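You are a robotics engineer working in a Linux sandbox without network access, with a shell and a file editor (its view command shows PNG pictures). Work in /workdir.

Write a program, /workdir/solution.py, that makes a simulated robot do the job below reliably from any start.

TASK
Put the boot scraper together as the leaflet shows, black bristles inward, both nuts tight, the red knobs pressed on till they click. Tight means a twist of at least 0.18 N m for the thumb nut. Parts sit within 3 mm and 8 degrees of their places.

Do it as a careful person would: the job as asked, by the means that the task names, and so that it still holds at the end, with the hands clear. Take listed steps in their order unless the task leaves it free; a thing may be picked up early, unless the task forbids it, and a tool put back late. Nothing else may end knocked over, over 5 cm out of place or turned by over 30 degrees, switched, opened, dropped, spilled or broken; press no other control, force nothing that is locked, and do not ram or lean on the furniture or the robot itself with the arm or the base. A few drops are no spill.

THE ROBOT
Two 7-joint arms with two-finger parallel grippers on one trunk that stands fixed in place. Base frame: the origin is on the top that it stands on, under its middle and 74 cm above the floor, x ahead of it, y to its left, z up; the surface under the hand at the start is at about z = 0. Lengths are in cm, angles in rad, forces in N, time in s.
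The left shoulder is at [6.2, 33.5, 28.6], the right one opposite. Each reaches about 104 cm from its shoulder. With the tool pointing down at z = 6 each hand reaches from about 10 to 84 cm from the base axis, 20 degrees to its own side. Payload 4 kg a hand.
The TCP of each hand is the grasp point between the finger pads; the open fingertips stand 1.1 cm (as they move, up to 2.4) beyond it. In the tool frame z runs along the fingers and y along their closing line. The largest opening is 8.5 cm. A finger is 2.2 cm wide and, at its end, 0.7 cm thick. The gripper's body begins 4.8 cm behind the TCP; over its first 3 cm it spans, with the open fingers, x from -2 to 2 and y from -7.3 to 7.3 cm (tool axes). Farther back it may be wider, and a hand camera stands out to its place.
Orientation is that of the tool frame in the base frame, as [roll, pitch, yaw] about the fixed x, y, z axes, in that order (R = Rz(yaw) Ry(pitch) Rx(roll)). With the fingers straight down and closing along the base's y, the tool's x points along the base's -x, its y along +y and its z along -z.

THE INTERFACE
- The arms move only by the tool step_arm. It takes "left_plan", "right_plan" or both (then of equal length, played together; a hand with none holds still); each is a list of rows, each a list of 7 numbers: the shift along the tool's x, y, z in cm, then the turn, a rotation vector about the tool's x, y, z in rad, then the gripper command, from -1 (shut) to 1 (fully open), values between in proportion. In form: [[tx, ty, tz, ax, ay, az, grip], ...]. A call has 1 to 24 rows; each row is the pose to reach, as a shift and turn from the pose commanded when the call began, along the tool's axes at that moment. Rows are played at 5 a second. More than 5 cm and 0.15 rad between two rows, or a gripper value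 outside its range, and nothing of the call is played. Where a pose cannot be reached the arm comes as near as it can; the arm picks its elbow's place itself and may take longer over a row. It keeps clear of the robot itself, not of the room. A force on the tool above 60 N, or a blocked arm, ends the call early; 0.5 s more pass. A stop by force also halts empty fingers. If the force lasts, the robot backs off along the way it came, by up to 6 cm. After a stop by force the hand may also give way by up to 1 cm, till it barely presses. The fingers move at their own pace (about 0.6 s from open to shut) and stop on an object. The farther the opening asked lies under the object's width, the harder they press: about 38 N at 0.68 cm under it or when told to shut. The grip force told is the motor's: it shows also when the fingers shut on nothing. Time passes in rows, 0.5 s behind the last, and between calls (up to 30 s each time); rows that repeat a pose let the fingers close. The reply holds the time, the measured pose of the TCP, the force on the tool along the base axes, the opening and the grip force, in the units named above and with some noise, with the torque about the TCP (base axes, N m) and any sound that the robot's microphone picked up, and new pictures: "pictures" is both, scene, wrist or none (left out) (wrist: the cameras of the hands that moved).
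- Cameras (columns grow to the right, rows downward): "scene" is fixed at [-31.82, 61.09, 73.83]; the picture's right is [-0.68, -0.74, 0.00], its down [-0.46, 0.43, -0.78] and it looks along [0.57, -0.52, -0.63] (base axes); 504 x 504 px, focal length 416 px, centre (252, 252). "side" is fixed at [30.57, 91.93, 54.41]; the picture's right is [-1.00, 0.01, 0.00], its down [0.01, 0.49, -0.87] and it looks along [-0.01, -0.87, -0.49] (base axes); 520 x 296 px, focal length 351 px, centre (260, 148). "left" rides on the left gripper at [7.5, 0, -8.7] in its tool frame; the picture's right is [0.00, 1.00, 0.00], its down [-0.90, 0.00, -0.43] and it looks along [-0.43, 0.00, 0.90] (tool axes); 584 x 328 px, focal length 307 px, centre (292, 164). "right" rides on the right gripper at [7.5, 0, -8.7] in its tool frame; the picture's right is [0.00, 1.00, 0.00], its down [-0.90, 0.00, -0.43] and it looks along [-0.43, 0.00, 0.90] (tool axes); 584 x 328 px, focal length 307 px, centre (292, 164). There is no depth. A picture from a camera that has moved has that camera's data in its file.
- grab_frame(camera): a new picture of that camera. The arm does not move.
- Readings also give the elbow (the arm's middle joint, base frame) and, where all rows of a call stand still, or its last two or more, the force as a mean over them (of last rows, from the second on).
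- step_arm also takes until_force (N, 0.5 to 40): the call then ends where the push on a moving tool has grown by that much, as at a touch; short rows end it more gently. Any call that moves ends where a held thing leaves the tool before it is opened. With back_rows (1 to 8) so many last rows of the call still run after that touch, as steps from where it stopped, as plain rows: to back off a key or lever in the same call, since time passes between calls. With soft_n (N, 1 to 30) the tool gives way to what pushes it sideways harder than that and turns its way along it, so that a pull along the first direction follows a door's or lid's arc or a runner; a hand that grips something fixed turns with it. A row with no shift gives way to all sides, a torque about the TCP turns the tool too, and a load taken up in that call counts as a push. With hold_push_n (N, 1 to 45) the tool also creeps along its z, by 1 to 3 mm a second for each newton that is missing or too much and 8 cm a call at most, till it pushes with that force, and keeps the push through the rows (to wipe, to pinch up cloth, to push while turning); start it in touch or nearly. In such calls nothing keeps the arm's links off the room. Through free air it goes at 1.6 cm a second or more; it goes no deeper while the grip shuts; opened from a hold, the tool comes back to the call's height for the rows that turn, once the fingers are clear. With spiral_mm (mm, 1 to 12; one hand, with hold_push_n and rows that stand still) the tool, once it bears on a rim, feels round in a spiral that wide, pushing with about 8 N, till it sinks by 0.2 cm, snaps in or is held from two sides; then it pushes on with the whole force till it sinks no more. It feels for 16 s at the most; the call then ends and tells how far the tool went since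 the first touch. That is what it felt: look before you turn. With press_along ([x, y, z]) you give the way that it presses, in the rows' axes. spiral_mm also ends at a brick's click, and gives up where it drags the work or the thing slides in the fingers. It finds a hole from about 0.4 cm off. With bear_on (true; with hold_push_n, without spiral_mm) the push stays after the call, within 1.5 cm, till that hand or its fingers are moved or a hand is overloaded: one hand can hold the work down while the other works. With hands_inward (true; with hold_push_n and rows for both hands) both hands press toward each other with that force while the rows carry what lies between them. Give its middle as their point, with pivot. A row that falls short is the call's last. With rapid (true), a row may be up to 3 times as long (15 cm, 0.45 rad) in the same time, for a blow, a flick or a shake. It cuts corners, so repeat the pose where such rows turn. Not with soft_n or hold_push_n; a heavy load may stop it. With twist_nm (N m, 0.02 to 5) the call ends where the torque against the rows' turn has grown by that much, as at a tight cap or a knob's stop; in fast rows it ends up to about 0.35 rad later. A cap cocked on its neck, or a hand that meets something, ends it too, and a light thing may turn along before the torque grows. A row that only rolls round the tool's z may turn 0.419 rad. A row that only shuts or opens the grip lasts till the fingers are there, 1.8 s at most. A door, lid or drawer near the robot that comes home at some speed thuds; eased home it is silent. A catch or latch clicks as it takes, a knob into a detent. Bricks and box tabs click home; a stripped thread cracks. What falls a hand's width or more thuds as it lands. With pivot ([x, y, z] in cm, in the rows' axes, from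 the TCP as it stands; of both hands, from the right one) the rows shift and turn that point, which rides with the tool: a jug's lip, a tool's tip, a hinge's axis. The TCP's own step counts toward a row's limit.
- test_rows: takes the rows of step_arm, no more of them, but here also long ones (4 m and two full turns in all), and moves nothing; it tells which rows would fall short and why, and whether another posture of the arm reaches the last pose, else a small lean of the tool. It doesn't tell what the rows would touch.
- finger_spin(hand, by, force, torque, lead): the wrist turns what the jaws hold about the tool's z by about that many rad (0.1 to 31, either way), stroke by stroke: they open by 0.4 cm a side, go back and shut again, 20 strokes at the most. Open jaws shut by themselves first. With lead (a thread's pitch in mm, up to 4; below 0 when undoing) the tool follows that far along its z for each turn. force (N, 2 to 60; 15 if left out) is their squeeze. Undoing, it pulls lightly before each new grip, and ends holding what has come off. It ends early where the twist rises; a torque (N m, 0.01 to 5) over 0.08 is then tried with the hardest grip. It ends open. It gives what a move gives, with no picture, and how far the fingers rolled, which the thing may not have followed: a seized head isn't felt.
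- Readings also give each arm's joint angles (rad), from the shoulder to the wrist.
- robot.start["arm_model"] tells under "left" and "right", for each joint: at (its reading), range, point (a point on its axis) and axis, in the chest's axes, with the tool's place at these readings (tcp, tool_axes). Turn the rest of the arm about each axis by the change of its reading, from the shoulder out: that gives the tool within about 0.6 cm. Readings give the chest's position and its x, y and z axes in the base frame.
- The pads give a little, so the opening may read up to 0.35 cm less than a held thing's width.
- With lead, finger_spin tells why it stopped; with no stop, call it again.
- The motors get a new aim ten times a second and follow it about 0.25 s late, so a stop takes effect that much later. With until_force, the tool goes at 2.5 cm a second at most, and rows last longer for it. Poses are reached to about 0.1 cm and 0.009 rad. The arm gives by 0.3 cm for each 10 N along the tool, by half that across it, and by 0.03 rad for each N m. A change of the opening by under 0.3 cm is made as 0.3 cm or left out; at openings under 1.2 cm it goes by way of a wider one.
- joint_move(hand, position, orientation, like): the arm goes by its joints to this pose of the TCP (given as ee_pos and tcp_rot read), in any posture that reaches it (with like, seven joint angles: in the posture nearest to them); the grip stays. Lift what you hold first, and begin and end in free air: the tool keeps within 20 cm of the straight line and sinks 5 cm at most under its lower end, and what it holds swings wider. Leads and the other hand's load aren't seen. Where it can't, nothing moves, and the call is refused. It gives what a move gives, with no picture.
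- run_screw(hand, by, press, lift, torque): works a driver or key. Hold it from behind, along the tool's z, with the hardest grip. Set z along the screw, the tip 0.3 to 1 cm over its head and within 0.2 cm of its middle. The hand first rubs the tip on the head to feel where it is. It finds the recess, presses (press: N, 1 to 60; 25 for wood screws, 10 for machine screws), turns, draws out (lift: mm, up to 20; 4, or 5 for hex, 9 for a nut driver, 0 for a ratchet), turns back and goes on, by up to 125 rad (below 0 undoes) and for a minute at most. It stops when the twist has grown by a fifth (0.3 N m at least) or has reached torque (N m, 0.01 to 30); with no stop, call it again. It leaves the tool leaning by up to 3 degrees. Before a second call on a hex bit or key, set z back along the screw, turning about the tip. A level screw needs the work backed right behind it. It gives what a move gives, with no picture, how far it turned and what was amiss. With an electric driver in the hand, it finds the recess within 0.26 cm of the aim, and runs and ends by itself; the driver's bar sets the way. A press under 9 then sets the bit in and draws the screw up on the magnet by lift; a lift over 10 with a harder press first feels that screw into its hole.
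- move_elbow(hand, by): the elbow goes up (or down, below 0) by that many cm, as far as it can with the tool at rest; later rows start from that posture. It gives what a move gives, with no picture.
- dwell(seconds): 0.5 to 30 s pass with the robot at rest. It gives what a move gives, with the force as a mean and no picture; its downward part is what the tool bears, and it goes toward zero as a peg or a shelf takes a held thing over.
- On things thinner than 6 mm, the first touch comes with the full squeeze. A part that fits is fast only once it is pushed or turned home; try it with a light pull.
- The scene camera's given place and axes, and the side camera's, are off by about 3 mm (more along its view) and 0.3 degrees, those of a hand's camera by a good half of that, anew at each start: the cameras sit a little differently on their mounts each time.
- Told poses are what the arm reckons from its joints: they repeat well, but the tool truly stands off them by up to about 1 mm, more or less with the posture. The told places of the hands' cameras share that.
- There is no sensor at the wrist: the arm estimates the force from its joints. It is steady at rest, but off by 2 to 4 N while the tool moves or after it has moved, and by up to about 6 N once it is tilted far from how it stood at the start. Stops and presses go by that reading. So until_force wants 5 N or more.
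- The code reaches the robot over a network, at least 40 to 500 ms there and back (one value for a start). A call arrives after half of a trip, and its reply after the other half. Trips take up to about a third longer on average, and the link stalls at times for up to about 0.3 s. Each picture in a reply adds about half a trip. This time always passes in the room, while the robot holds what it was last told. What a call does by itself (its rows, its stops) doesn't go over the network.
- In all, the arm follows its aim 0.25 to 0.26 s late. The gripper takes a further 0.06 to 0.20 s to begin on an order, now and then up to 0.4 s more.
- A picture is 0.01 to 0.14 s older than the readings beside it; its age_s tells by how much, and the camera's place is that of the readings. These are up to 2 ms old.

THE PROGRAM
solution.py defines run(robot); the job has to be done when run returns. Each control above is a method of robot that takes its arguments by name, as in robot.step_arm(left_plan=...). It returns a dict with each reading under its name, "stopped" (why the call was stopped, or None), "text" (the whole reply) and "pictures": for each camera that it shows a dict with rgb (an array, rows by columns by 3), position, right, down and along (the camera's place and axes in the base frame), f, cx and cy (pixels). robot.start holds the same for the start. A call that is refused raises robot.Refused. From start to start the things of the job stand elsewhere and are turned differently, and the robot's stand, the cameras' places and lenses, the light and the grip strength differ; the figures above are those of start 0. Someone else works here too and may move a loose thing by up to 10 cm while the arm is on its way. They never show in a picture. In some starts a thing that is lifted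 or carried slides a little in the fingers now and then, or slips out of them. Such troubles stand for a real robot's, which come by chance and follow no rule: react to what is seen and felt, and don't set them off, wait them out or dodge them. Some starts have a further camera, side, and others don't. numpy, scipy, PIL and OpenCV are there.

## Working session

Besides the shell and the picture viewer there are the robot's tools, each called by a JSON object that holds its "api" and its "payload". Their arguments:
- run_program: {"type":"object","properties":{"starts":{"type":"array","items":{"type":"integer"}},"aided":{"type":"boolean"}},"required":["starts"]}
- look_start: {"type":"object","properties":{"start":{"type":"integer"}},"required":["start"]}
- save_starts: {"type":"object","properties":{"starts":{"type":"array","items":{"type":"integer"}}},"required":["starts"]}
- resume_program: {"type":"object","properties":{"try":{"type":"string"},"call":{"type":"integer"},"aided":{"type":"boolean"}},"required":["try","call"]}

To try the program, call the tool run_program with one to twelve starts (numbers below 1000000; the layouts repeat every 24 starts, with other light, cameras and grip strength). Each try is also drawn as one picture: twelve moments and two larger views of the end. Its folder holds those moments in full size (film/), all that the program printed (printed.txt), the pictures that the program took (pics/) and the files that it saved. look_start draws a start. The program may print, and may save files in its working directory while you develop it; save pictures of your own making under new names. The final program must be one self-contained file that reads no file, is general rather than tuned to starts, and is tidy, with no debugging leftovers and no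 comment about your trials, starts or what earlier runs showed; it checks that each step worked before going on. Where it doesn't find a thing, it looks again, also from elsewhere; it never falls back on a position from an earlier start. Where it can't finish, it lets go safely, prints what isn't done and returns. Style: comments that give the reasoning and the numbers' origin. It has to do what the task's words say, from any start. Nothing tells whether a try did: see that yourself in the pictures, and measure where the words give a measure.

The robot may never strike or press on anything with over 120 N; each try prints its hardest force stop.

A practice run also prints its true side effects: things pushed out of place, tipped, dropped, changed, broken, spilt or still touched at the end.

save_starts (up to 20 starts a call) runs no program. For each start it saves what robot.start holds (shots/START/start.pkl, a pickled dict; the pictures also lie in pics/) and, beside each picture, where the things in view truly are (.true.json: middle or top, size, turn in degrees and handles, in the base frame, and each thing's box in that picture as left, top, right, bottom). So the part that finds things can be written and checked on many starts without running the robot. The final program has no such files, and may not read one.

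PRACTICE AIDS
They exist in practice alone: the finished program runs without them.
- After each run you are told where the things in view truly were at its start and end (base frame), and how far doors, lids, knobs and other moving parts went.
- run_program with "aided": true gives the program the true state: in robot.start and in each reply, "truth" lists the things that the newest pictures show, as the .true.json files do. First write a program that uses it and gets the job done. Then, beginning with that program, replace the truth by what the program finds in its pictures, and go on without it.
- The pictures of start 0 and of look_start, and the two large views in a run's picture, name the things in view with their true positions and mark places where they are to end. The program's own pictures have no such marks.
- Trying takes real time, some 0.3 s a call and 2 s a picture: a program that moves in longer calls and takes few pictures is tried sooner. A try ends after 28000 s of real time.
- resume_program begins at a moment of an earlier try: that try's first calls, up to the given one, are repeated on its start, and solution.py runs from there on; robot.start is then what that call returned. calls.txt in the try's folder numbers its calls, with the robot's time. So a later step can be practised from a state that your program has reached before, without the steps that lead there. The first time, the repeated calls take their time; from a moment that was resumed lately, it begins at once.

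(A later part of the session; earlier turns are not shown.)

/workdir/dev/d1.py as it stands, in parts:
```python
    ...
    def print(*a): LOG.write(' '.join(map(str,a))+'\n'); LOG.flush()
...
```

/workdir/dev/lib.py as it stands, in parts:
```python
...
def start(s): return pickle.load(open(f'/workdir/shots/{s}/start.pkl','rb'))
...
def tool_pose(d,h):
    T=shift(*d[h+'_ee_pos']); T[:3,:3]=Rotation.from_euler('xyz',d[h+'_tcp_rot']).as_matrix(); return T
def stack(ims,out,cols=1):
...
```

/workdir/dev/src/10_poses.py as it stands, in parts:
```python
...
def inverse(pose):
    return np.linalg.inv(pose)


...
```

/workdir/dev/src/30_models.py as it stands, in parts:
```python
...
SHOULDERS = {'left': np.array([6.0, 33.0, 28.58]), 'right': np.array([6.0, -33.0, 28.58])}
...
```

```bash
cd /workdir && cat dev/src/50_vision.py dev/lib.py dev/d1.py
```

```text
# --------------------------------------------------------------- pictures
# A pixel's colour is taken as (log r/g, log g/b, mean log), so that the camera's
# cast and exposure are an offset, which the table and the board in view reveal.
# Each paint is a mix of a few looks (lit, shaded, glaring), measured in pictures:
# share, mean colour, spread.
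LOOKS = {
    TABLE: [(.8, (.01, .00, 4.95), (.03, .03, .25)), (.2, (.02, .02, 4.40), (.05, .06, .35))],
    PLANK: [(.75, (.17, .30, 5.05), (.035, .05, .2)), (.2, (.18, .33, 4.55), (.045, .07, .35)),
            (.05, (.08, .27, 5.30), (.07, .06, .15))],
    WOOD: [(.45, (.20, .33, 5.00), (.05, .07, .22)), (.5, (.30, .48, 4.30), (.06, .09, .35)),
           (.05, (.08, .28, 5.30), (.07, .07, .15))],
    GREEN: [(.6, (-.30, .26, 4.40), (.10, .08, .28)), (.2, (-.12, .12, 4.95), (.07, .06, .25)),
            (.2, (-.20, .40, 3.80), (.18, .10, .35))],
    RED: [(.5, (1.0, .17, 4.45), (.14, .10, .25)), (.25, (.90, .25, 3.95), (.15, .14, .22)),
          (.25, (.62, .10, 4.85), (.17, .10, .25))],
    BRASS: [(.55, (.27, 1.0, 4.55), (.06, .14, .40)), (.25, (.35, 1.12, 4.10), (.10, .26, .35)),
            (.15, (.08, .72, 5.35), (.10, .22, .20)), (.05, (.00, .08, 5.50), (.05, .12, .15))],
    STEEL: [(.7, (.01, .01, 5.20), (.04, .04, .35)), (.25, (.12, .18, 4.55), (.08, .12, .25)),
            (.05, (-.10, .15, 4.40), (.10, .10, .35))],
    BLACK: [(.7, (.04, .03, 3.50), (.06, .07, .42)), (.3, (.14, .22, 3.70), (.07, .12, .40))],
    BROWN: [(.85, (.44, .36, 3.50), (.11, .11, .35)), (.15, (.27, .25, 3.80), (.09, .12, .35))],
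    HOLE: [(.7, (.28, .48, 3.50), (.15, .25, .45)), (.3, (.75, .30, 3.40), (.25, .15, .35))],
    OTHER: [(.5, (.05, .08, 4.80), (.08, .12, .50)), (.5, (.20, .30, 4.20), (.40, .40, .80))],
    ROBOT: [(.6, (.04, .05, 3.60), (.07, .10, .45)), (.4, (.03, .03, 4.90), (.05, .07, .35))],
}
COLOUR_LOW, COLOUR_STEP, COLOUR_CELLS = np.array([-0.8, -0.4, 2.3]), np.array([0.025, 0.025, 0.1]), (88, 88, 36)
SURE = 3.0  # the most that one pixel may count, as a log likelihood ratio


@functools.lru_cache(None)
def colour_table():
    """The log likelihood of each paint (rows) for each cell of colour space."""
    axes = [low + step * np.arange(n) for low, step, n in zip(COLOUR_LOW, COLOUR_STEP, COLOUR_CELLS)]
    table = np.full((len(PAINTS),) + COLOUR_CELLS, 0.05)  # any paint may look like anything, rarely
    for paint, looks in LOOKS.items():
        for share, means, spreads in looks:
            bells = [np.exp(-0.5 * ((x - m) / s) ** 2) / (2.507 * s) for x, m, s in zip(axes, means, spreads)]
            table[paint] += share * np.einsum('i,j,k->ijk', *bells)
    return np.log(table).reshape(len(PAINTS), -1).astype(np.float32)


class View:
    """A picture with its camera, and with the depths and paints that the model expects in it."""

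    def __init__(self, picture, surroundings, mount=np.eye(4)):
        self.told = shift(*picture['position'])
        self.told[:3, :3] = Rotation.from_matrix(
            np.column_stack([picture['right'], picture['down'], picture['along']])).as_matrix()
        self.pose = self.told @ mount
        self.focal, self.centre = picture['f'], np.array([picture['cx'], picture['cy']], float)
        rgb = np.asarray(picture['rgb'], np.float32) + 10  # 10 is about the noise in the dark
        self.size = np.array(rgb.shape[1::-1])
        self.tone = cv2.GaussianBlur(np.sqrt(rgb), (0, 0), 0.6)
        shape = tuple(self.size[::-1] // 2)
        self.backdrop = self.draw(surroundings, (np.full(shape, np.inf), np.full(shape, OTHER)))
        # The robot's outline is only roughly known, so 4 px round it count as hidden.
        depth, paint = self.backdrop
        robot = ndimage.minimum_filter(np.where(paint == ROBOT, depth, np.inf), 5)
        paint[robot < depth], depth[robot < depth] = ROBOT, robot[robot < depth]

        red, green, blue = np.moveaxis(np.log(cv2.GaussianBlur(rgb, (0, 0), 0.8)), -1, 0)
        colours = np.stack([red - green, green - blue, (red + green + blue) / 3], -1)
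        self.cells = self.colour_cells(colours - self.colour_cast(colours[1::2, 1::2]))

    def colour_cast(self, colours):
        """The picture's colour offset, from the pixels that should be table or board and look it."""
        offsets = np.concatenate([colours[self.backdrop[1] == paint] - LOOKS[paint][0][1]
                                  for paint in (TABLE, PLANK)])
        offsets = offsets[np.all(np.abs(offsets) < (0.15, 0.15, 0.7), 1)]
        return np.median(offsets, 0) if len(offsets) > 500 else np.zeros(3)

    @staticmethod
    def colour_cells(colours):
        index = np.moveaxis(np.rint((colours - COLOUR_LOW) / COLOUR_STEP).astype(int), -1, 0)
        return np.ravel_multi_index(tuple(index), COLOUR_CELLS, mode='clip').astype(np.int32)

    @property
    def eye(self):
        return self.pose[:3, 3]

    def project(self, points):
        """Pixel (column, row) and depth of points."""
        local = (points - self.eye) @ self.pose[:3, :3]
        depth = np.maximum(local[..., 2], 1e-3)
        return self.centre + self.focal * local[..., :2] / depth[..., None], depth

    def rays(self, pixels):
        """Rays through pixels, so long that each advances the depth by one."""
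        return (pixels - self.centre) / self.focal @ self.pose[:3, :2].T + self.pose[:3, 2]

    def shows(self, pixels, border=2):
        return np.all((pixels > border) & (pixels < self.size - border), -1)

    def read(self, image, pixels):
        """Nearest values of a map of the picture, at any resolution."""
        size = np.array(image.shape[1::-1])
        index = np.clip(pixels * size / self.size, 0, size - 1).astype(int)
        return image[index[..., 1], index[..., 0]]

    def window(self, corners):
        """The picture's pixel box (low, high) that holds these corners' hull."""
        pixels, depth = self.project(corners.reshape(-1, 3))
        if depth.max() < 1:
            return np.zeros(2), np.zeros(2)
        return np.clip(pixels.min(0), 0, self.size), np.clip(pixels.max(0), 0, self.size)

    def draw(self, shape, onto):
        """Half-size maps of depth and paint, with a shape drawn into them."""
        depth, paint = onto[0].copy(), onto[1].copy()
        for k, corners in enumerate(shape.corners()):
            low, high = self.window(corners)
            (left, top), (right, bottom) = (low / 2).astype(int), np.ceil(high / 2).astype(int)
            area = np.s_[top:bottom, left:right]
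            if depth[area].size:
                pixels = 2.0 * np.moveaxis(np.mgrid[area][::-1], 0, -1) + 1
                enter = shape[k:k + 1].spans(self.eye, self.rays(pixels.reshape(-1, 2)))[0]
                enter = enter.reshape(pixels.shape[:2])
                nearer = (enter > 0) & (enter < depth[area])
                depth[area][nearer], paint[area][nearer] = enter[nearer], shape.paints[k]
        return depth, paint

    def odds(self, paint, rival, pixels):
        """How much better one paint explains these pixels than another does."""
        cells = self.read(self.cells, pixels)
        return np.clip(colour_table()[paint, cells] - colour_table()[rival, cells], -SURE, SURE)


class Sight:
    """A view together with everything known in it but the thing that is looked for."""

    def __init__(self, view, others=Shape()):
        self.view = view
        self.depth, self.paint = view.draw(others, view.backdrop)

    def unhidden(self, pixels, depth):
        """Whether these points should show. Things touch what they lie on, hence the 0.7 cm."""
        slack = np.where(self.view.read(self.paint, pixels) == ROBOT, 0.0, 0.7)
        return self.view.shows(pixels) & (depth < self.view.read(self.depth, pixels) + slack)

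    def cover(self, shape):
        """Per pixel that a shape would cover: its paint, the odds for it, and the area in px."""
        low, high = self.view.window(shape.corners())
        step = max(1.0, np.sqrt(np.prod(high - low) / 4000))
        pixels = np.stack(np.meshgrid(*(np.arange(int(a) + 0.5, b, step) for a, b in zip(low, high))), -1)
        pixels = pixels.reshape(-1, 2)
        depth, paint = shape.cast(self.view.eye, self.view.rays(pixels))
        seen = self.unhidden(pixels, depth) & np.isfinite(depth)
        pixels, paint = pixels[seen], paint[seen]
        return paint, self.view.odds(paint, self.view.read(self.paint, pixels), pixels), step ** 2


class Outline:
    """A shape's edges, to be matched to pictures."""

    def __init__(self, shape, step):
        self.shape, self.step = shape, step
        self.samples = shape.edges(step)
        low, high = shape.bounds()
        self.middle = (low.min(0) + high.max(0)) / 2
        self.radius = length(high.max(0) - self.middle)

    def expected(self, pose, sight):
        """The edge samples that should show, as points, pixels, normals, lengths in px,
        and the paints before and beyond each."""
        view, shape = sight.view, self.shape.at(pose)
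        flanks = self.shape.flanks(apply(inverse(pose), view.eye), self.step)
        points, directions, sizes, _ = map(np.concatenate, zip(self.samples, flanks))
        points = apply(pose, points)
        pixels, depth = view.project(points)
        tangents = view.project(points + (directions * sizes[:, None]) @ pose[:3, :3].T)[0] - pixels
        keep = sight.unhidden(pixels, depth) & (length(tangents) > 0.5)
        keep[keep] = shape.cast(view.eye, view.rays(pixels[keep]))[0] > depth[keep] - 0.06
        points, pixels, tangents = points[keep], pixels[keep], tangents[keep]
        normals = unit(tangents[:, ::-1] * (1, -1))
        beside = np.concatenate([pixels - 1.2 * normals, pixels + 1.2 * normals])
        depth, paints = shape.cast(view.eye, view.rays(beside))
        paints = np.where(np.isfinite(depth), paints, view.read(sight.paint, beside)).reshape(2, -1)
        return points, pixels, normals, length(tangents), paints

    def measure(self, pose, sight, reach):
        """Looks for each edge sample within a reach (cm) across itself.

        The edge is where the tone steps most and the two paints part best. Returned:
        the points, how their pixels move across the edge per cm, the offsets found (px),
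        how distinct each is (0 to 1), the lengths (px) and the expected scatter (px).
        """
        view = sight.view
        points, pixels, normals, sizes, paints = self.expected(pose, sight)
        if not len(points):
            return points, points, sizes, sizes, sizes, sizes
        depth = view.project(points)[1]
        scale = view.focal / depth
        width = np.clip(reach * scale, 1.5, 22)[:, None]
        steps = np.arange(-np.ceil(width.max()) - 1.5, np.ceil(width.max()) + 2, 0.5)
        lines = pixels[:, None] + steps[:, None] * normals[:, None]
        aside = normals[:, None, ::-1] * (1, -1) * np.clip(sizes / 3, 0.5, 2)[:, None, None]
        tone, odds = 0, 0
        for line in (lines - aside, lines, lines + aside):
            tone += cv2.remap(view.tone, (line - 0.5).astype(np.float32), None, cv2.INTER_LINEAR,
                              borderMode=cv2.BORDER_REPLICATE) / 3
            odds += view.odds(paints[0, :, None], paints[1, :, None], line) / 3
        slope = length(tone[:, 2:] - tone[:, :-2])
        parting = (np.cumsum(odds, 1) - odds / 2)[:, 1:-1] / (2 * SURE)
        steps = steps[1:-1]
        merit = 0.7 * parting + 2.0 * np.sqrt(slope) - 1.5 * (steps / width) ** 2
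        merit[np.abs(steps) > width] = -np.inf
        # The steepest place within a pixel of the best one, to a fraction by a parabola.
        rows, best = np.arange(len(points)), merit.argmax(1)
        best = np.where(np.abs(steps - steps[best, None]) <= 1, slope, -1).argmax(1).clip(1, len(steps) - 2)
        before, peak, after = (slope[rows, best + i] for i in (-1, 0, 1))
        offsets = steps[best] + np.clip(0.25 * (after - before) / np.maximum(2 * peak - before - after, 1e-3),
                                        -0.25, 0.25)
        distinct = np.clip((peak - 0.12) / 0.5, 0, 1) * (np.abs(offsets) < width[:, 0] + 0.6)
        # Bristles are ragged by 1.2 mm; other edges are as true as their bevels.
        ragged = np.isin(paints, (BLACK, BROWN)).any(0)
        scatter = 0.45 + np.where(ragged, 0.12, 0.012) * scale
        across = normals @ view.pose[:3, :2].T
        along = np.sum(normals * (pixels - view.centre), 1)[:, None] / view.focal * view.pose[:3, 2]
        return points, (across - along) * scale[:, None], offsets, distinct, sizes, scatter

    def fit(self, pose, sights, reaches, prior=None):
        """Moves the pose onto the edges seen, searching less widely each round.

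        A prior is (pose, information matrix of a twist about the shape's middle).
        """
        for reach in reaches:
            centre = apply(pose, self.middle)
            found = [self.measure(pose, sight, reach) for sight in sights]
            points, gains, offsets, distinct, sizes, scatter = map(np.concatenate, zip(*found))
            slopes = np.c_[gains, np.cross(points - centre, gains)]
            # Neighbouring pixels err alike, so 6 px of edge count as one reading.
            weights = distinct * np.minimum(sizes / 6, 1) / scatter ** 2
            tolerance = 1.5 * scatter + 0.3 * reach * length(gains)
            damping = np.diag(np.repeat([1, self.radius ** 2], 3)) / reach ** 2
            pull, information = np.zeros(6), np.zeros((6, 6))
            if prior is not None:
                information = prior[1]
                pull = information @ twist_between(pose, prior[0], centre)
            twist = np.zeros(6)
            for _ in range(4):
                robust = weights / (1 + ((offsets - slopes @ twist) / tolerance) ** 2) ** 2
                twist = np.linalg.solve(slopes.T * robust @ slopes + damping + information,
                                        slopes.T * robust @ offsets + pull)
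            pose = twisted(pose, twist, centre)
        return pose

    def support(self, pose, sight):
        """The length (px) of the edges that should show, and of those that do, in their place."""
        _, _, offsets, distinct, sizes, scatter = self.measure(pose, sight, 0.3)
        return sizes.sum(), np.sum(sizes * distinct * np.exp(-0.5 * (offsets / (1.5 * scatter)) ** 2))


def belief(pose, shifts, turns, axes=np.eye(3)):
    """A prior for Outline.fit, from standard deviations along and about three axes."""
    information = np.zeros((6, 6))
    information[:3, :3] = axes / np.square(shifts) @ axes.T
    information[3:, 3:] = axes / np.square(turns) @ axes.T
    return pose, information

import glob,pickle,json,sys,types,numpy as np
from PIL import Image,ImageDraw
np.set_printoptions(precision=3,suppress=True,linewidth=200)
for _f in sorted(glob.glob('/workdir/dev/src/*.py')): exec(compile(open(_f).read(),_f,'exec'))
def start(s): return pickle.load(open(f'/workdir/shots/{s}/start.pkl','rb'))
def truths(s):
    T={}
    for f in sorted(glob.glob(f'/workdir/shots/{s}/pics/*.true.json')):
        for t in json.load(open(f))['things']: T[(t['name'],tuple(t['centre']))]=t
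    return list(T.values())
def true_base(T):
    l=[t for t in T if 'leaflet' in t['name']][0]
    R=turn(Z,(l['yaw']+90)*DEG); c=np.array(l['centre'])-27.3*R[:3,0]
    return shift(c[0],c[1],0)@R
TK={'sole brush':(SOLE_SHAPE,90,(0,0,2.2)),'clamp bar':(BAR_SHAPE,0,(0,.45,1.5)),'side brush':(SIDE_SHAPE,-90,(0,1.3,0)),'thumb nut':(NUT_SHAPE,0,(0,0,.8)),'red knob':(KNOB_SHAPE,0,(0,0,1.05))}
def true_pose(t):
    _,a,c=TK[t['name']]
    return shift(*t['centre'])@turn(Z,(t['yaw']+a)*DEG)@shift(*-np.array(c))
def tool_pose(d,h):
    T=shift(*d[h+'_ee_pos']); T[:3,:3]=Rotation.from_euler('xyz',d[h+'_tcp_rot']).as_matrix(); return T
def stack(ims,out,cols=1):
    rows=[ims[i:i+cols] for i in range(0,len(ims),cols)]
    W=max(sum(i.width for i in r) for r in rows); H=sum(max(i.height for i in r) for r in rows)
    M=Image.new('RGB',(W,H)); y=0
    for r in rows:
        x=0
        for i in r: M.paste(i,(x,y)); x+=i.width
        y+=max(i.height for i in r)
    M.save(out)
def outline(P,shape,s=2,crop=None):
    """picture with the shape's solid boundaries drawn"""
    H,W=P['rgb'].shape[:2]; crop=crop or (0,0,W,H)
    u,v=np.meshgrid((np.arange(crop[0]*s,crop[2]*s)+.5)/s,(np.arange(crop[1]*s,crop[3]*s)+.5)/s)
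    rays=(np.array(P['along'])+((u-P['cx'])/P['f'])[...,None]*np.array(P['right'])+((v-P['cy'])/P['f'])[...,None]*np.array(P['down'])).reshape(-1,3)
    best=np.full(len(rays),np.inf); idx=np.full(len(rays),-1)
    for k in range(len(shape)):
        e=shape[k:k+1].spans(np.array(P['position'],float),rays)[0][0]; e[e<0]=np.inf; m=e<best; best[m]=e[m]; idx[m]=k
    idx=idx.reshape(u.shape); e=np.zeros(u.shape,bool); e[1:]|=idx[1:]!=idx[:-1]; e[:,1:]|=idx[:,1:]!=idx[:,:-1]
    im=np.array(Image.fromarray(P['rgb']).crop(crop).resize(u.shape[::-1],Image.BICUBIC)); im[e]=(0,255,255)
    return Image.fromarray(im)
def load(f):
    P=pickle.load(open(f,'rb')); P['name']=f.split('runs/')[-1][:-4]; return P
def static(P,B=None):
    B=P['B'] if B is None else B
    return (TABLE_TOP+BOARD+STATION).at(B)+MAST+COLUMNS
def own(P): return fingers(min(8.5,P['read'][P['side']+'_finger_gap'])).at(tool_pose(P['read'],P['side']))
def show_fit(P,view,items,s=3,pad=14,crop=None):
    """items: (outline,pose,sight)"""
    I=Image.fromarray(P['rgb']).resize((584*s,328*s),Image.BICUBIC); d=ImageDraw.Draw(I); U=[]
    for o,pose,sight in items:
        pts,g,off,dis,sz,sc=o.measure(pose,sight,0.3); uv=view.project(pts)[0]; U.append(uv)
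        for p,k,e in zip(uv*s,dis,np.abs(off)/sc): d.ellipse([p[0]-1,p[1]-1,p[0]+1,p[1]+1],fill=(0,255,255) if k>.3 and e<2 else (255,0,255))
    if crop is None:
        u=np.concatenate(U) if U else np.zeros((0,2))
        crop=(*np.clip(u.min(0)-pad,0,[584,328]),*np.clip(u.max(0)+pad,0,[584,328])) if len(u) else (0,0,20,20)
    I=I.crop(tuple(int(c*s) for c in crop)); ImageDraw.Draw(I).text((1,1),P.get('name','')[9:],fill=(255,255,0)); return I
import pickle,time
TK={'sole brush':(SOLE_SHAPE,90,(0,0,2.2)),'clamp bar':(BAR_SHAPE,0,(0,.45,1.5)),'side brush':(SIDE_SHAPE,-90,(0,1.3,0)),'thumb nut':(NUT_SHAPE,0,(0,0,.8)),'red knob':(KNOB_SHAPE,0,(0,0,1.05))}
def true_pose(t):
    _,a,c=TK[t['name']]
    return shift(*t['centre'])@turn(Z,(t['yaw']+a)*DEG)@shift(*-np.array(c))
def run(robot):
    LOG=open('log.txt','w')
    def print(*a): LOG.write(' '.join(map(str,a))+'\n'); LOG.flush()
    body=Body(robot); T=robot.start['truth']
    l=[t for t in T if 'leaflet' in t['name']][0]
    R=turn(Z,(l['yaw']+90)*DEG); c=np.array(l['centre'])-27.3*R[:3,0]; B=shift(c[0],c[1],0)@R
    things=[t for t in T if t['name'] in TK]
    fixed=(TABLE_TOP+BOARD+BASE+STATION).at(B)+MAST+COLUMNS+union(TK[t['name']][0].at(true_pose(t)) for t in things)
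    for arm in body.arms:
        s=1 if arm.side=='left' else -1
        for az in np.arange(60,-31,-10)*DEG*s:
            tool=shift(*SHOULDERS[arm.side][:2],40)@turn(Z,az)@shift(32,0,0)@turn(X,np.pi)
            q,c=postures(arm.side,tool[None]); q=q[0,c[0].argmin()]
            if arm.clearance(q[None],fixed)>=3: arm.rest=q; break
        print(arm.side,'rest',az,arm.rest)
    def park(arm):
        if np.abs(arm.posture-arm.rest).max()>0.4: arm.travel(arm.rest,fixed+arm.other.shape())
    n=[0]
    def look(target,dist,earlier,tag,oblique):
        t0=time.time()
        target=np.array(target,float); cams=[]; 
        for tilt in (0,15,30,45):
            for az in circle(12) if tilt else [0]:
                d=apply(turn(Z,az)@turn(Y,tilt*DEG),Z)
                for r in circle(12): cams.append(frame(-d,apply(turn(Z,r),X),target+d*dist)@turn(X,-6*DEG))
        cams=np.array(cams); tools=cams@inverse(CAMERA); dirs=unit(cams[:,:3,3]-target)
        wish=6*np.maximum(angle_between(tools[:,:3,2],-Z)-0.5,0)+4*np.abs(angle_between(dirs,Z)-oblique)
        for e in earlier: wish+=12*np.maximum(0.75-angle_between(dirs,e),0)
        opts=[]
        for arm in body.arms:
            q,c=postures(arm.side,tools); c=c+effort(arm.posture,q)+wish[:,None]+(0 if np.abs(arm.other.posture-arm.other.rest).max()<0.4 else 3)+0.12*length(target-SHOULDERS[arm.side])
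            k=c.argmin(1)
            opts+=[(c[i,k[i]],arm.side,i,q[i,k[i]]) for i in range(len(k)) if np.isfinite(c[i,k[i]])]
        tries=0
        for c,side,i,q in sorted(opts,key=lambda o:o[:3]):
            arm=[a for a in body.arms if a.side==side][0]; obs=fixed+arm.other.shape(arm.other.rest)
            hit=(MAST+COLUMNS+(BASE+STATION).at(B)).cast(cams[i,:3,3],target+Z*0.5-cams[i,:3,3][None])[0][0]
            if hit<0.9 or arm.clearance(q[None],obs)<2.5: continue
            t1=time.time(); ts=body.reply['time']; q0=arm.posture
            try:
                park(arm.other); ts=body.reply['time']; arm.travel(q,obs)
            except Setback as e:
                print('  setback',e); tries+=1
                if tries>3: return None
                continue
            print(tag,side,'cost %.1f plan %.1fs'%(c,t1-t0),'t=%.1f dt=%.1f dq=%.2f'%(body.reply['time'],body.reply['time']-ts,np.abs(q-q0).max()),'q err',np.round(arm.posture-q,2),'p err',np.round((arm.tool-tools[i])[:3,3],2))
            r=robot.grab_frame(camera=side); P=r['pictures'][side]; n[0]+=1
            pickle.dump({**P,'side':side,'truth':r.get('truth'),'all':things,'B':B,'target':target,'read':{k:v for k,v in body.reply.items() if k not in('pictures','truth')}},open('%02d_%s.pkl'%(n[0],tag),'wb'))
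            return dirs[i]
    oc=body.call
    def call(name,**k):
        try: return oc(name,**k)
        except robot.Refused as e: print('  REFUSED',name,e); raise
    body.call=call
    for arm in body.arms: park(arm)
    for y in (34,17,0,-17,-34):
        look(apply(B,[-4,y,2]),42,[],'survey',0.1)
    small=[t for t in things if t['name'] in('thumb nut','red knob')]
    small.sort(key=lambda t:-t['tilt'])
    for t in small[:2]:
        e=[]
        for k in range(3): e.append(look(t['centre'],21,[x for x in e if x is not None],t['name'].split()[1],0.5))
    for name in('side brush','clamp bar','sole brush'):
        t=max([t for t in things if t['name']==name],key=lambda t:t['tilt']); e=[]
        for k in range(2): e.append(look(t['centre'],25,[x for x in e if x is not None],name.split()[0],0.4))
```

```bash
cd /workdir && cat tmp/t2.py dev/fake.py tmp/lay.py; python3 tmp/lay.py | head -100; ls runs runs/011_start0 runs/012_start1
```

```text
# finger calibration: scatter per start, and base fit per view with and without it
import sys,time; sys.path.insert(0,'/workdir/dev')
from lib import *
def pads(gap,inner=0,thick=.7,half=1.1,tip=0,ln=3.75):
    t=fingertip(gap)+tip; y=gap/2+inner
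    return union(box(ROBOT,half,(s*y,s*(y+thick)),(t-ln,t)) for s in SIGNS)
PO=Outline(pads(8.5),0.25); BO=Outline(BASE,0.6); ims=[]
for run in sorted(glob.glob('/workdir/runs/012_*'))[:4]:
    Ps=[load(f) for f in sorted(glob.glob(run+'/*.pkl'))]
    for h in SHOULDERS:
        E=[]
        for P in [P for P in Ps if P['side']==h][:5]:
            T=tool_pose(P['read'],h); v=View(P,static(P)+BASE.at(P['B'])); s=Sight(v)
            t=time.time(); p=PO.fit(T,[s],(.4,.3,.2,.1,.1),belief(T,[.3]*3,[1e-3]*3)); 
            E.append((inverse(T)@p)[:3,3])
            if len(E)==1: ims.append(show_fit(P,v,[(PO,p,s)],3))
        if E: print(run[-8:],h,np.mean(E,0),np.std(E,0),P['read'][h+'_finger_gap'],(inverse(T)@v.told)[:3,3],rotation_vector(inverse(T@CAMERA)@v.told),v.focal)
stack(ims[:5],'/workdir/tmp/a.png',1)
# kinematic stand-in for the robot, to catch errors offline
from lib import *
class Fake:
    class Refused(Exception): pass
    def __init__(s,n):
        s.start=start(n); s.start['truth']=truths(n); s.s=dict(s.start); s.calls=0
    def _set(s,h,T,q,dt):
        s.s=dict(s.s); s.s[h+'_ee_pos']=T[:3,3].tolist(); s.s[h+'_tcp_rot']=Rotation.from_matrix(T[:3,:3]).as_euler('xyz').tolist(); s.s[h+'_joint angles']=list(q); s.s['time']+=dt; s.s['stopped']=None; s.calls+=1
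        return s.s
    def joint_move(s,hand,position,orientation,like):
        q=np.array(like); return s._set(hand,forward(hand,q)[2],q,effort(np.array(s.s[hand+'_joint angles']),q))
    def step_arm(s,left_plan=None,right_plan=None,**k):
        for h,p in(('left',left_plan),('right',right_plan)):
            if not p: continue
            assert len(p)<=24
            P=np.vstack([np.zeros(7),p]); assert length(np.diff(P[:,:3],axis=0)).max()<=5.001
            T0=tool_pose(s.s,h); q=np.array(s.s[h+'_joint angles'])
            for r in p:
                T=T0@shift(*r[:3])@turn(r[3:6]); Q,c=postures(h,T[None]); c=c[0]+5*np.abs(Q[0]-q).max(1)
                if not np.isfinite(c.min()): print('   FAKE: out of reach')
                else: q=Q[0,c.argmin()]
            s._set(h,T,q,0.2*len(p)+0.6); s.s[h+'_finger_gap']=(p[-1][6]+1)/2*8.5
        return s.s
    def test_rows(s,**k): return {'text':'every row is in reach'}
    def grab_frame(s,camera): return {'pictures':{camera:{}}}
import json,glob,numpy as np
for s in range(24):
    T={}
    for f in sorted(glob.glob(f'shots/{s}/pics/*.true.json')):
        for t in json.load(open(f))['things']: T[(t['name'],tuple(t['centre']))]=t
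    print('==',s,'side' if glob.glob(f'shots/{s}/pics/*side.png') else '')
    for n,a in(('sole brush','so'),('side brush','si'),('thumb nut','nu'),('red knob','kn'),('clamp bar','ba'),('boot scraper leaflet','lf')):
        print('  ',a,' '.join('(%.0f,%.0f,%.1f y%d t%d)'%(*t['centre'],t['yaw'],t['tilt']) for t in T.values() if t['name']==n),end=';')
    print()
== 0 side
   so (30,38,3.4 y104 t0) (14,34,1.6 y-174 t92) (27,46,3.4 y-90 t0);   si (31,-15,2.9 y-39 t0) (32,-32,2.9 y157 t0) (42,-12,2.9 y180 t0) (44,-26,2.9 y-142 t0);   nu (12,-8,0.8 y113 t0) (12,-27,0.8 y-121 t0);   kn (16,-22,1.1 y-69 t0) (14,-13,1.1 y131 t0);   ba (40,38,3.5 y-90 t0) (46,38,3.5 y90 t0);   lf (61,11,13.3 y-90 t0);
== 1 side
   so (57,13,3.4 y-108 t0) (82,12,3.4 y51 t0) (71,4,3.4 y3 t0);   si (23,-1,2.9 y-178 t0) (14,-0,2.9 y90 t0) (13,-22,2.4 y88 t15) (11,-11,2.9 y-79 t0);   nu (31,8,2.1 y166 t12) (13,12,2.0 y-171 t0);   kn (20,9,2.3 y-7 t0) (9,17,1.1 y-131 t0);   ba (78,-10,3.5 y180 t0) (78,-16,3.5 y0 t0);   lf (51,-31,13.3 y180 t0);
== 2 side
   so (23,32,3.4 y-113 t0) (27,39,3.4 y-90 t0) (27,46,3.4 y-90 t0);   si (30,-12,2.9 y-180 t0) (38,-26,2.9 y-53 t0) (42,-12,2.9 y-180 t0) (49,-17,2.9 y4 t0);   nu (19,-34,1.1 y137 t25) (16,-13,1.3 y-35 t59);   kn (12,-18,1.1 y-154 t0) (24,-15,2.3 y-170 t0);   ba (40,38,3.5 y-90 t0) (46,38,3.5 y90 t0);   lf (61,11,13.3 y-90 t0);
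== 3 side
   so (24,35,3.4 y-88 t0) (20,44,3.4 y89 t0) (27,51,3.4 y-90 t0);   si (30,-8,2.9 y-180 t0) (32,-21,2.9 y123 t0) (41,-8,2.9 y73 t0) (45,-25,2.9 y152 t0);   nu (19,-1,2.0 y143 t0) (14,-23,0.8 y-10 t0);   kn (21,-22,2.3 y-166 t0) (20,-11,2.3 y48 t0);   ba (40,43,3.5 y-90 t0) (46,43,3.5 y90 t0);   lf (61,16,13.3 y-90 t0);
== 4 side
   so (27,22,3.4 y-90 t0) (27,29,3.4 y-90 t0) (27,36,3.4 y-90 t0);   si (30,-22,2.9 y-180 t0) (32,-40,2.9 y-15 t0) (40,-26,2.9 y-77 t0) (48,-36,2.9 y-87 t0);   nu (18,-20,2.0 y-113 t0) (16,-31,1.3 y-3 t57);   kn (24,-33,2.3 y17 t0) (18,-26,2.3 y91 t0);   ba (40,28,3.5 y-90 t0) (46,28,3.5 y90 t0);   lf (61,1,13.3 y-90 t0);
== 5 side
   so (18,3,3.4 y168 t0) (27,29,3.4 y-90 t0) (27,36,3.4 y-90 t0);   si (33,-22,2.9 y176 t0) (36,-38,2.9 y-178 t0) (46,-30,2.9 y-147 t0) (48,-41,2.9 y79 t0);   nu (15,-18,0.8 y-46 t0) (21,-22,2.0 y84 t0);   kn (12,-38,1.1 y-101 t0) (15,-28,1.3 y-80 t90);   ba (40,28,3.5 y-90 t0) (46,28,3.5 y90 t0);   lf (61,1,13.3 y-90 t0);
== 6 side
   so (14,15,3.0 y-84 t6) (27,39,3.4 y-90 t0) (27,46,3.4 y-90 t0);   si (30,-12,2.9 y-180 t0) (35,-32,2.9 y153 t0) (52,-21,2.7 y-43 t13) (48,-34,2.7 y-58 t15);   nu (22,-10,2.3 y-90 t0) (15,-31,0.8 y-56 t0);   kn (16,-23,1.6 y-42 t35) (23,-23,2.3 y26 t0);   ba (40,38,3.5 y-90 t0) (46,38,3.5 y90 t0);   lf (61,11,13.3 y-90 t0);
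== 7 side
   so (16,-20,3.1 y167 t17) (29,6,3.4 y88 t0) (27,0,3.4 y86 t0);   si (39,-41,2.9 y72 t0) (34,-58,2.9 y-13 t0) (48,-52,2.9 y-177 t0) (42,-56,2.9 y180 t0);   nu (15,-36,0.8 y-124 t0) (18,-62,2.0 y-141 t0);   kn (24,-58,2.3 y159 t0) (13,-60,1.1 y130 t0);   ba (40,8,3.5 y-90 t0) (46,8,3.5 y90 t0);   lf (61,-19,13.3 y-90 t0);
== 8 side
   so (22,37,3.4 y-90 t0) (22,44,3.4 y-90 t0) (22,50,3.4 y-90 t0);   si (25,-8,2.9 y180 t0) (25,-22,2.9 y180 t0) (46,-9,2.8 y93 t13) (33,-19,2.9 y20 t0);   nu (12,-2,2.0 y-72 t0) (16,-6,2.0 y-113 t0);   kn (14,-26,2.3 y141 t0) (8,-22,1.1 y-102 t0);   ba (35,43,3.5 y-90 t0) (40,43,3.5 y90 t0);   lf (56,16,13.3 y-90 t0);
== 9 side
   so (27,32,3.4 y-90 t0) (27,39,3.4 y-90 t0) (22,45,3.4 y-94 t0);   si (30,-12,2.9 y180 t0) (30,-26,2.9 y180 t0) (41,-15,2.9 y-170 t0) (40,-28,2.9 y36 t0);   nu (18,-7,2.0 y30 t0) (13,-26,0.8 y27 t0);   kn (24,-15,2.3 y145 t0) (14,-12,1.1 y173 t0);   ba (40,38,3.5 y-90 t0) (46,38,3.5 y90 t0);   lf (61,11,13.3 y-90 t0);
== 10 side
   so (29,25,3.4 y93 t0) (13,15,2.2 y-167 t0) (20,36,3.4 y-113 t0);   si (50,-29,2.9 y-20 t0) (34,-32,2.9 y29 t0) (32,-21,2.9 y-88 t0) (46,-40,2.9 y-82 t0);   nu (12,-17,0.8 y159 t0) (22,-38,2.0 y-121 t0);   kn (24,-30,2.3 y50 t0) (15,-25,1.1 y42 t0);   ba (40,28,3.5 y-90 t0) (46,28,3.5 y90 t0);   lf (61,1,13.3 y-90 t0);
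== 11 side
   so (12,0,3.4 y-178 t0) (19,21,3.4 y102 t0) (22,36,3.4 y-90 t0);   si (25,-22,2.9 y-180 t0) (25,-36,2.9 y-180 t0) (37,-29,2.9 y-164 t0) (36,-44,2.7 y41 t10);   nu (8,-19,0.8 y-145 t0) (10,-25,0.8 y-160 t0);   kn (13,-40,2.3 y-122 t0) (20,-39,2.3 y-177 t0);   ba (35,28,3.5 y-90 t0) (40,28,3.5 y90 t0);   lf (56,1,13.3 y-90 t0);
== 12 side
   so (14,-2,3.1 y59 t7) (18,23,3.4 y81 t0) (25,37,3.4 y115 t0);   si (33,-26,2.9 y89 t0) (30,-36,2.9 y-180 t0) (50,-39,2.9 y-161 t0) (38,-36,2.9 y170 t0);   nu (18,-18,2.0 y103 t0) (19,-43,2.0 y32 t0);   kn (15,-24,1.1 y63 t0) (20,-34,2.3 y6 t0);   ba (40,28,3.5 y-90 t0) (46,28,3.5 y90 t0);   lf (61,1,13.3 y-90 t0);
== 13 side
   so (13,18,2.2 y20 t0) (25,33,3.4 y-106 t0) (27,46,3.4 y-90 t0);   si (38,-12,2.9 y-135 t0) (34,-30,2.9 y67 t0) (49,-18,2.9 y-8 t0) (48,-34,2.5 y98 t15);   nu (22,-7,2.0 y-130 t0) (16,-22,1.1 y63 t24);   kn (18,-32,2.3 y177 t0) (26,-20,2.3 y176 t0);   ba (40,38,3.5 y-90 t0) (46,38,3.5 y90 t0);   lf (61,11,13.3 y-90 t0);
== 14 side
   so (14,13,2.9 y33 t8) (26,31,3.4 y88 t0) (27,36,3.4 y-90 t0);   si (32,-26,2.9 y-104 t0) (34,-40,2.9 y-99 t0) (52,-30,2.8 y-86 t12) (46,-44,2.7 y-38 t12);   nu (30,-18,2.0 y-176 t0) (15,-34,0.8 y-100 t0);   kn (18,-40,2.3 y-34 t0) (12,-22,1.1 y-150 t180);   ba (40,28,3.5 y-90 t0) (46,28,3.5 y90 t0);   lf (61,1,13.3 y-90 t0);
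== 15 side
   so (24,32,3.4 y-107 t0) (27,39,3.4 y-90 t0) (20,46,3.4 y74 t0);   si (30,-12,2.9 y-180 t0) (31,-32,2.9 y107 t0) (43,-13,2.9 y-174 t0) (50,-31,2.9 y-31 t0);   nu (12,-7,0.8 y169 t0) (12,-14,0.8 y-71 t0);   kn (20,-19,2.3 y-46 t0) (13,-27,1.1 y110 t0);   ba (40,38,3.5 y-90 t0) (46,38,3.5 y90 t0);   lf (61,11,13.3 y-90 t0);
== 16 side
   so (14,5,2.9 y152 t9) (18,19,3.4 y83 t0) (22,35,3.4 y-64 t0);   si (31,-21,2.9 y11 t0) (30,-36,2.9 y-180 t0) (42,-22,2.9 y-180 t0) (49,-36,2.9 y124 t0);   nu (18,-16,2.0 y-37 t0) (15,-43,0.8 y85 t0);   kn (21,-36,2.3 y-17 t0) (18,-27,2.3 y165 t0);   ba (40,28,3.5 y-90 t0) (46,28,3.5 y90 t0);   lf (61,1,13.3 y-90 t0);
== 17 side
   so (12,20,3.0 y-103 t6) (26,34,3.4 y85 t0) (23,47,3.4 y66 t0);   si (30,-12,2.9 y-180 t0) (40,-31,2.9 y149 t0) (40,-15,2.9 y-103 t0) (50,-31,2.9 y-173 t0);   nu (14,-7,0.8 y89 t0) (24,-17,2.0 y86 t0);   kn (19,-28,2.3 y-85 t0) (13,-28,1.1 y-3 t0);   ba (40,38,3.5 y-90 t0) (46,38,3.5 y90 t0);   lf (61,11,13.3 y-90 t0);
== 18 side
   so (22,37,3.4 y-90 t0) (15,43,3.4 y81 t0) (17,52,3.4 y-108 t0);   si (28,-15,2.9 y-18 t0) (26,-29,2.6 y-122 t13) (37,-8,2.9 y-180 t0) (46,-22,2.9 y-152 t0);   nu (21,-15,2.0 y74 t0) (11,-7,1.2 y90 t55);   kn (13,-18,2.3 y-150 t0) (14,-12,2.3 y-112 t0);   ba (35,43,3.5 y-90 t0) (40,43,3.5 y90 t0);   lf (56,16,13.3 y-90 t0);
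== 19 side
   so (27,32,3.4 y-90 t0) (27,39,3.4 y-90 t0) (22,45,3.4 y-95 t0);   si (31,-21,2.9 y3 t0) (52,-21,2.5 y-5 t21) (42,-12,2.9 y-180 t0) (42,-26,2.9 y-180 t0);   nu (13,-6,0.8 y176 t0) (18,-22,2.0 y-22 t0);   kn (14,-31,1.1 y64 t0) (25,-27,2.3 y83 t0);   ba (40,38,3.5 y-90 t0) (46,38,3.5 y90 t0);   lf (61,11,13.3 y-90 t0);
== 20 side
   so (20,16,3.4 y2 t0) (27,39,3.4 y-90 t0) (27,46,3.4 y-90 t0);   si (30,-12,2.9 y-180 t0) (30,-26,2.9 y-180 t0) (50,-23,2.9 y-46 t0) (39,-31,2.9 y166 t0);   nu (23,-9,2.0 y-52 t0) (24,-14,2.0 y-81 t0);   kn (17,-13,2.3 y-113 t0) (19,-30,2.3 y158 t0);   ba (40,38,3.5 y-90 t0) (46,38,3.5 y90 t0);   lf (61,11,13.3 y-90 t0);
== 21 side
   so (16,2,3.3 y85 t9) (34,14,3.4 y8 t0) (19,15,3.4 y-85 t0);   si (30,-42,2.9 y-180 t0) (50,-60,2.9 y-158 t0) (42,-48,2.9 y-91 t0) (38,-60,2.9 y161 t0);   nu (29,-54,2.0 y-77 t0) (13,-49,0.8 y35 t0);   kn (24,-61,2.3 y21 t0) (15,-60,1.1 y96 t0);   ba (40,8,3.5 y-90 t0) (46,8,3.5 y90 t0);   lf (61,-19,13.3 y-90 t0);
== 22 side
   so (14,6,3.0 y111 t6) (19,23,3.4 y102 t0) (23,35,3.4 y5 t0);   si (30,-22,2.9 y-180 t0) (30,-36,2.9 y-180 t0) (43,-32,2.9 y-74 t0) (47,-44,2.6 y-136 t12);   nu (12,-20,0.8 y166 t0) (15,-38,1.3 y-96 t90);   kn (22,-32,2.3 y-90 t0) (15,-30,1.3 y91 t87);   ba (40,28,3.5 y-90 t0) (46,28,3.5 y90 t0);   lf (61,1,13.3 y-90 t0);
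== 23 side
   so (29,36,3.4 y103 t0) (14,34,1.6 y8 t90) (27,46,3.4 y-90 t0);   si (30,-11,2.9 y-38 t0) (31,-27,2.9 y45 t0) (49,-16,2.9 y91 t0) (44,-32,2.9 y38 t0);   nu (22,-10,2.3 y-90 t0) (17,-14,2.0 y169 t0);   kn (16,-30,1.6 y-132 t41) (13,-20,1.1 y-168 t0);   ba (40,38,3.5 y-90 t0) (46,38,3.5 y90 t0);   lf (61,11,13.3 y-90 t0);
runs:
003_start2
004_start22
005_start4
006_start4
007_start4
008_start4
009_start4
010_start4
011_start0
011_start14
011_start2
011_start22
012_start1
012_start14
012_start18
012_start22
012_start23
012_start5
012_start6
012_start7

runs/011_start0:
01_survey.pkl
02_survey.pkl
03_survey.pkl
04_survey.pkl
05_survey.pkl
06_nut.pkl
07_nut.pkl
08_nut.pkl
09_knob.pkl
10_knob.pkl
11_knob.pkl
12_side.pkl
13_side.pkl
14_clamp.pkl
15_clamp.pkl
16_sole.pkl
17_sole.pkl
calls.txt
film
film.png
pics
printed.txt
solution.py

runs/012_start1:
01_survey.pkl
02_survey.pkl
03_survey.pkl
04_survey.pkl
05_survey.pkl
06_nut.pkl
07_nut.pkl
08_nut.pkl
09_knob.pkl
10_knob.pkl
11_knob.pkl
12_side.pkl
13_side.pkl
14_clamp.pkl
15_clamp.pkl
16_sole.pkl
17_sole.pkl
calls.txt
film
film.png
log.txt
pics
printed.txt
solution.py
```

View /workdir/start0/pics/000_scene.png

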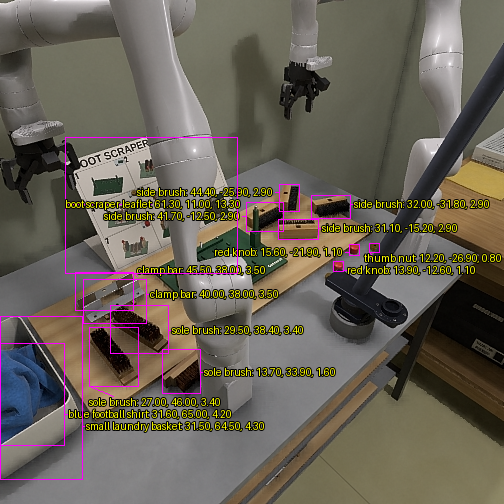

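View /workdir/start0/pics/000_left.png

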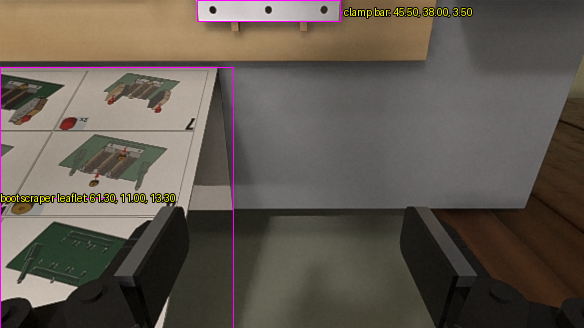

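```bash
cd /workdir && cat > tmp/t3.py <<'E'
import sys; sys.path.insert(0,'/workdir/dev')
from lib import *
ims=[]
for s,h in((0,'left'),(3,'right'),(7,'left')):
    P=start(s)['pictures'][h]
    ims.append(Image.fromarray(np.clip(P['rgb'].astype(float)**0.6*11,0,255).astype(np.uint8)).crop((90,190,210,328)).resize((480,552),Image.BICUBIC))
stack(ims,'/workdir/tmp/a.png',3)
for s in range(24):
    S=start(s); print(s,[ (np.round((inverse(tool_pose(S,h))@np.r_[S['pictures'][h]['position'],1])[:3],2).tolist(),round(S['pictures'][h]['f'],1),S[h+'_finger_gap']) for h in SHOULDERS], list(S['pictures']))
E
python3 tmp/t3.py
```

```text
0 [([7.5, -0.05, -8.66], 307.4, 8.53), ([7.52, 0.03, -8.68], 307.4, 8.53)] ['scene', 'right', 'left', 'side']
1 [([7.51, -0.05, -8.66], 307.4, 8.52), ([7.54, 0.03, -8.66], 307.4, 8.52)] ['scene', 'right', 'left', 'side']
2 [([7.48, -0.02, -8.66], 307.4, 8.52), ([7.53, 0.01, -8.7], 307.4, 8.52)] ['scene', 'right', 'left', 'side']
3 [([7.54, 0.0, -8.66], 307.4, 8.53), ([7.47, 0.03, -8.69], 307.4, 8.53)] ['scene', 'right', 'left', 'side']
4 [([7.5, 0.04, -8.65], 307.4, 8.51), ([7.49, -0.06, -8.7], 307.4, 8.51)] ['scene', 'right', 'left', 'side']
5 [([7.5, 0.03, -8.68], 307.4, 8.52), ([7.49, 0.01, -8.68], 307.4, 8.52)] ['scene', 'right', 'left', 'side']
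6 [([7.51, -0.02, -8.69], 307.4, 8.52), ([7.52, 0.03, -8.71], 307.4, 8.52)] ['scene', 'right', 'left', 'side']
7 [([7.54, 0.01, -8.67], 307.4, 8.53), ([7.48, 0.03, -8.7], 307.4, 8.53)] ['scene', 'right', 'left', 'side']
8 [([7.48, 0.01, -8.68], 307.4, 8.53), ([7.5, 0.01, -8.69], 307.4, 8.53)] ['scene', 'right', 'left', 'side']
9 [([7.55, -0.01, -8.66], 307.4, 8.52), ([7.52, -0.0, -8.68], 307.4, 8.52)] ['scene', 'right', 'left', 'side']
10 [([7.5, -0.01, -8.67], 307.4, 8.5), ([7.54, -0.01, -8.68], 307.4, 8.5)] ['scene', 'right', 'left', 'side']
11 [([7.51, -0.04, -8.64], 307.4, 8.51), ([7.51, 0.0, -8.71], 307.4, 8.51)] ['scene', 'right', 'left', 'side']
12 [([7.52, -0.01, -8.65], 307.4, 8.52), ([7.54, 0.03, -8.7], 307.4, 8.52)] ['scene', 'right', 'left', 'side']
13 [([7.51, 0.01, -8.69], 307.4, 8.5), ([7.52, -0.05, -8.71], 307.4, 8.5)] ['scene', 'right', 'left', 'side']
14 [([7.46, -0.0, -8.64], 307.4, 8.51), ([7.55, -0.01, -8.68], 307.4, 8.51)] ['scene', 'right', 'left', 'side']
15 [([7.51, -0.01, -8.66], 307.4, 8.52), ([7.51, 0.01, -8.69], 307.4, 8.52)] ['scene', 'right', 'left', 'side']
16 [([7.49, -0.01, -8.67], 307.4, 8.5), ([7.53, -0.02, -8.68], 307.4, 8.5)] ['scene', 'right', 'left', 'side']
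17 [([7.49, 0.0, -8.66], 307.4, 8.52), ([7.53, -0.0, -8.7], 307.4, 8.52)] ['scene', 'right', 'left', 'side']
18 [([7.53, -0.01, -8.62], 307.4, 8.5), ([7.45, 0.0, -8.67], 307.4, 8.5)] ['scene', 'right', 'left', 'side']
19 [([7.51, -0.04, -8.7], 307.4, 8.51), ([7.51, -0.0, -8.71], 307.4, 8.51)] ['scene', 'right', 'left', 'side']
20 [([7.52, 0.0, -8.64], 307.4, 8.5), ([7.49, -0.03, -8.69], 307.4, 8.5)] ['scene', 'right', 'left', 'side']
21 [([7.5, -0.03, -8.67], 307.4, 8.53), ([7.56, 0.0, -8.69], 307.4, 8.53)] ['scene', 'right', 'left', 'side']
22 [([7.51, 0.01, -8.67], 307.4, 8.5), ([7.51, -0.06, -8.68], 307.4, 8.5)] ['scene', 'right', 'left', 'side']
23 [([7.58, 0.01, -8.63], 307.4, 8.51), ([7.46, 0.03, -8.69], 307.4, 8.51)] ['scene', 'right', 'left', 'side']
```

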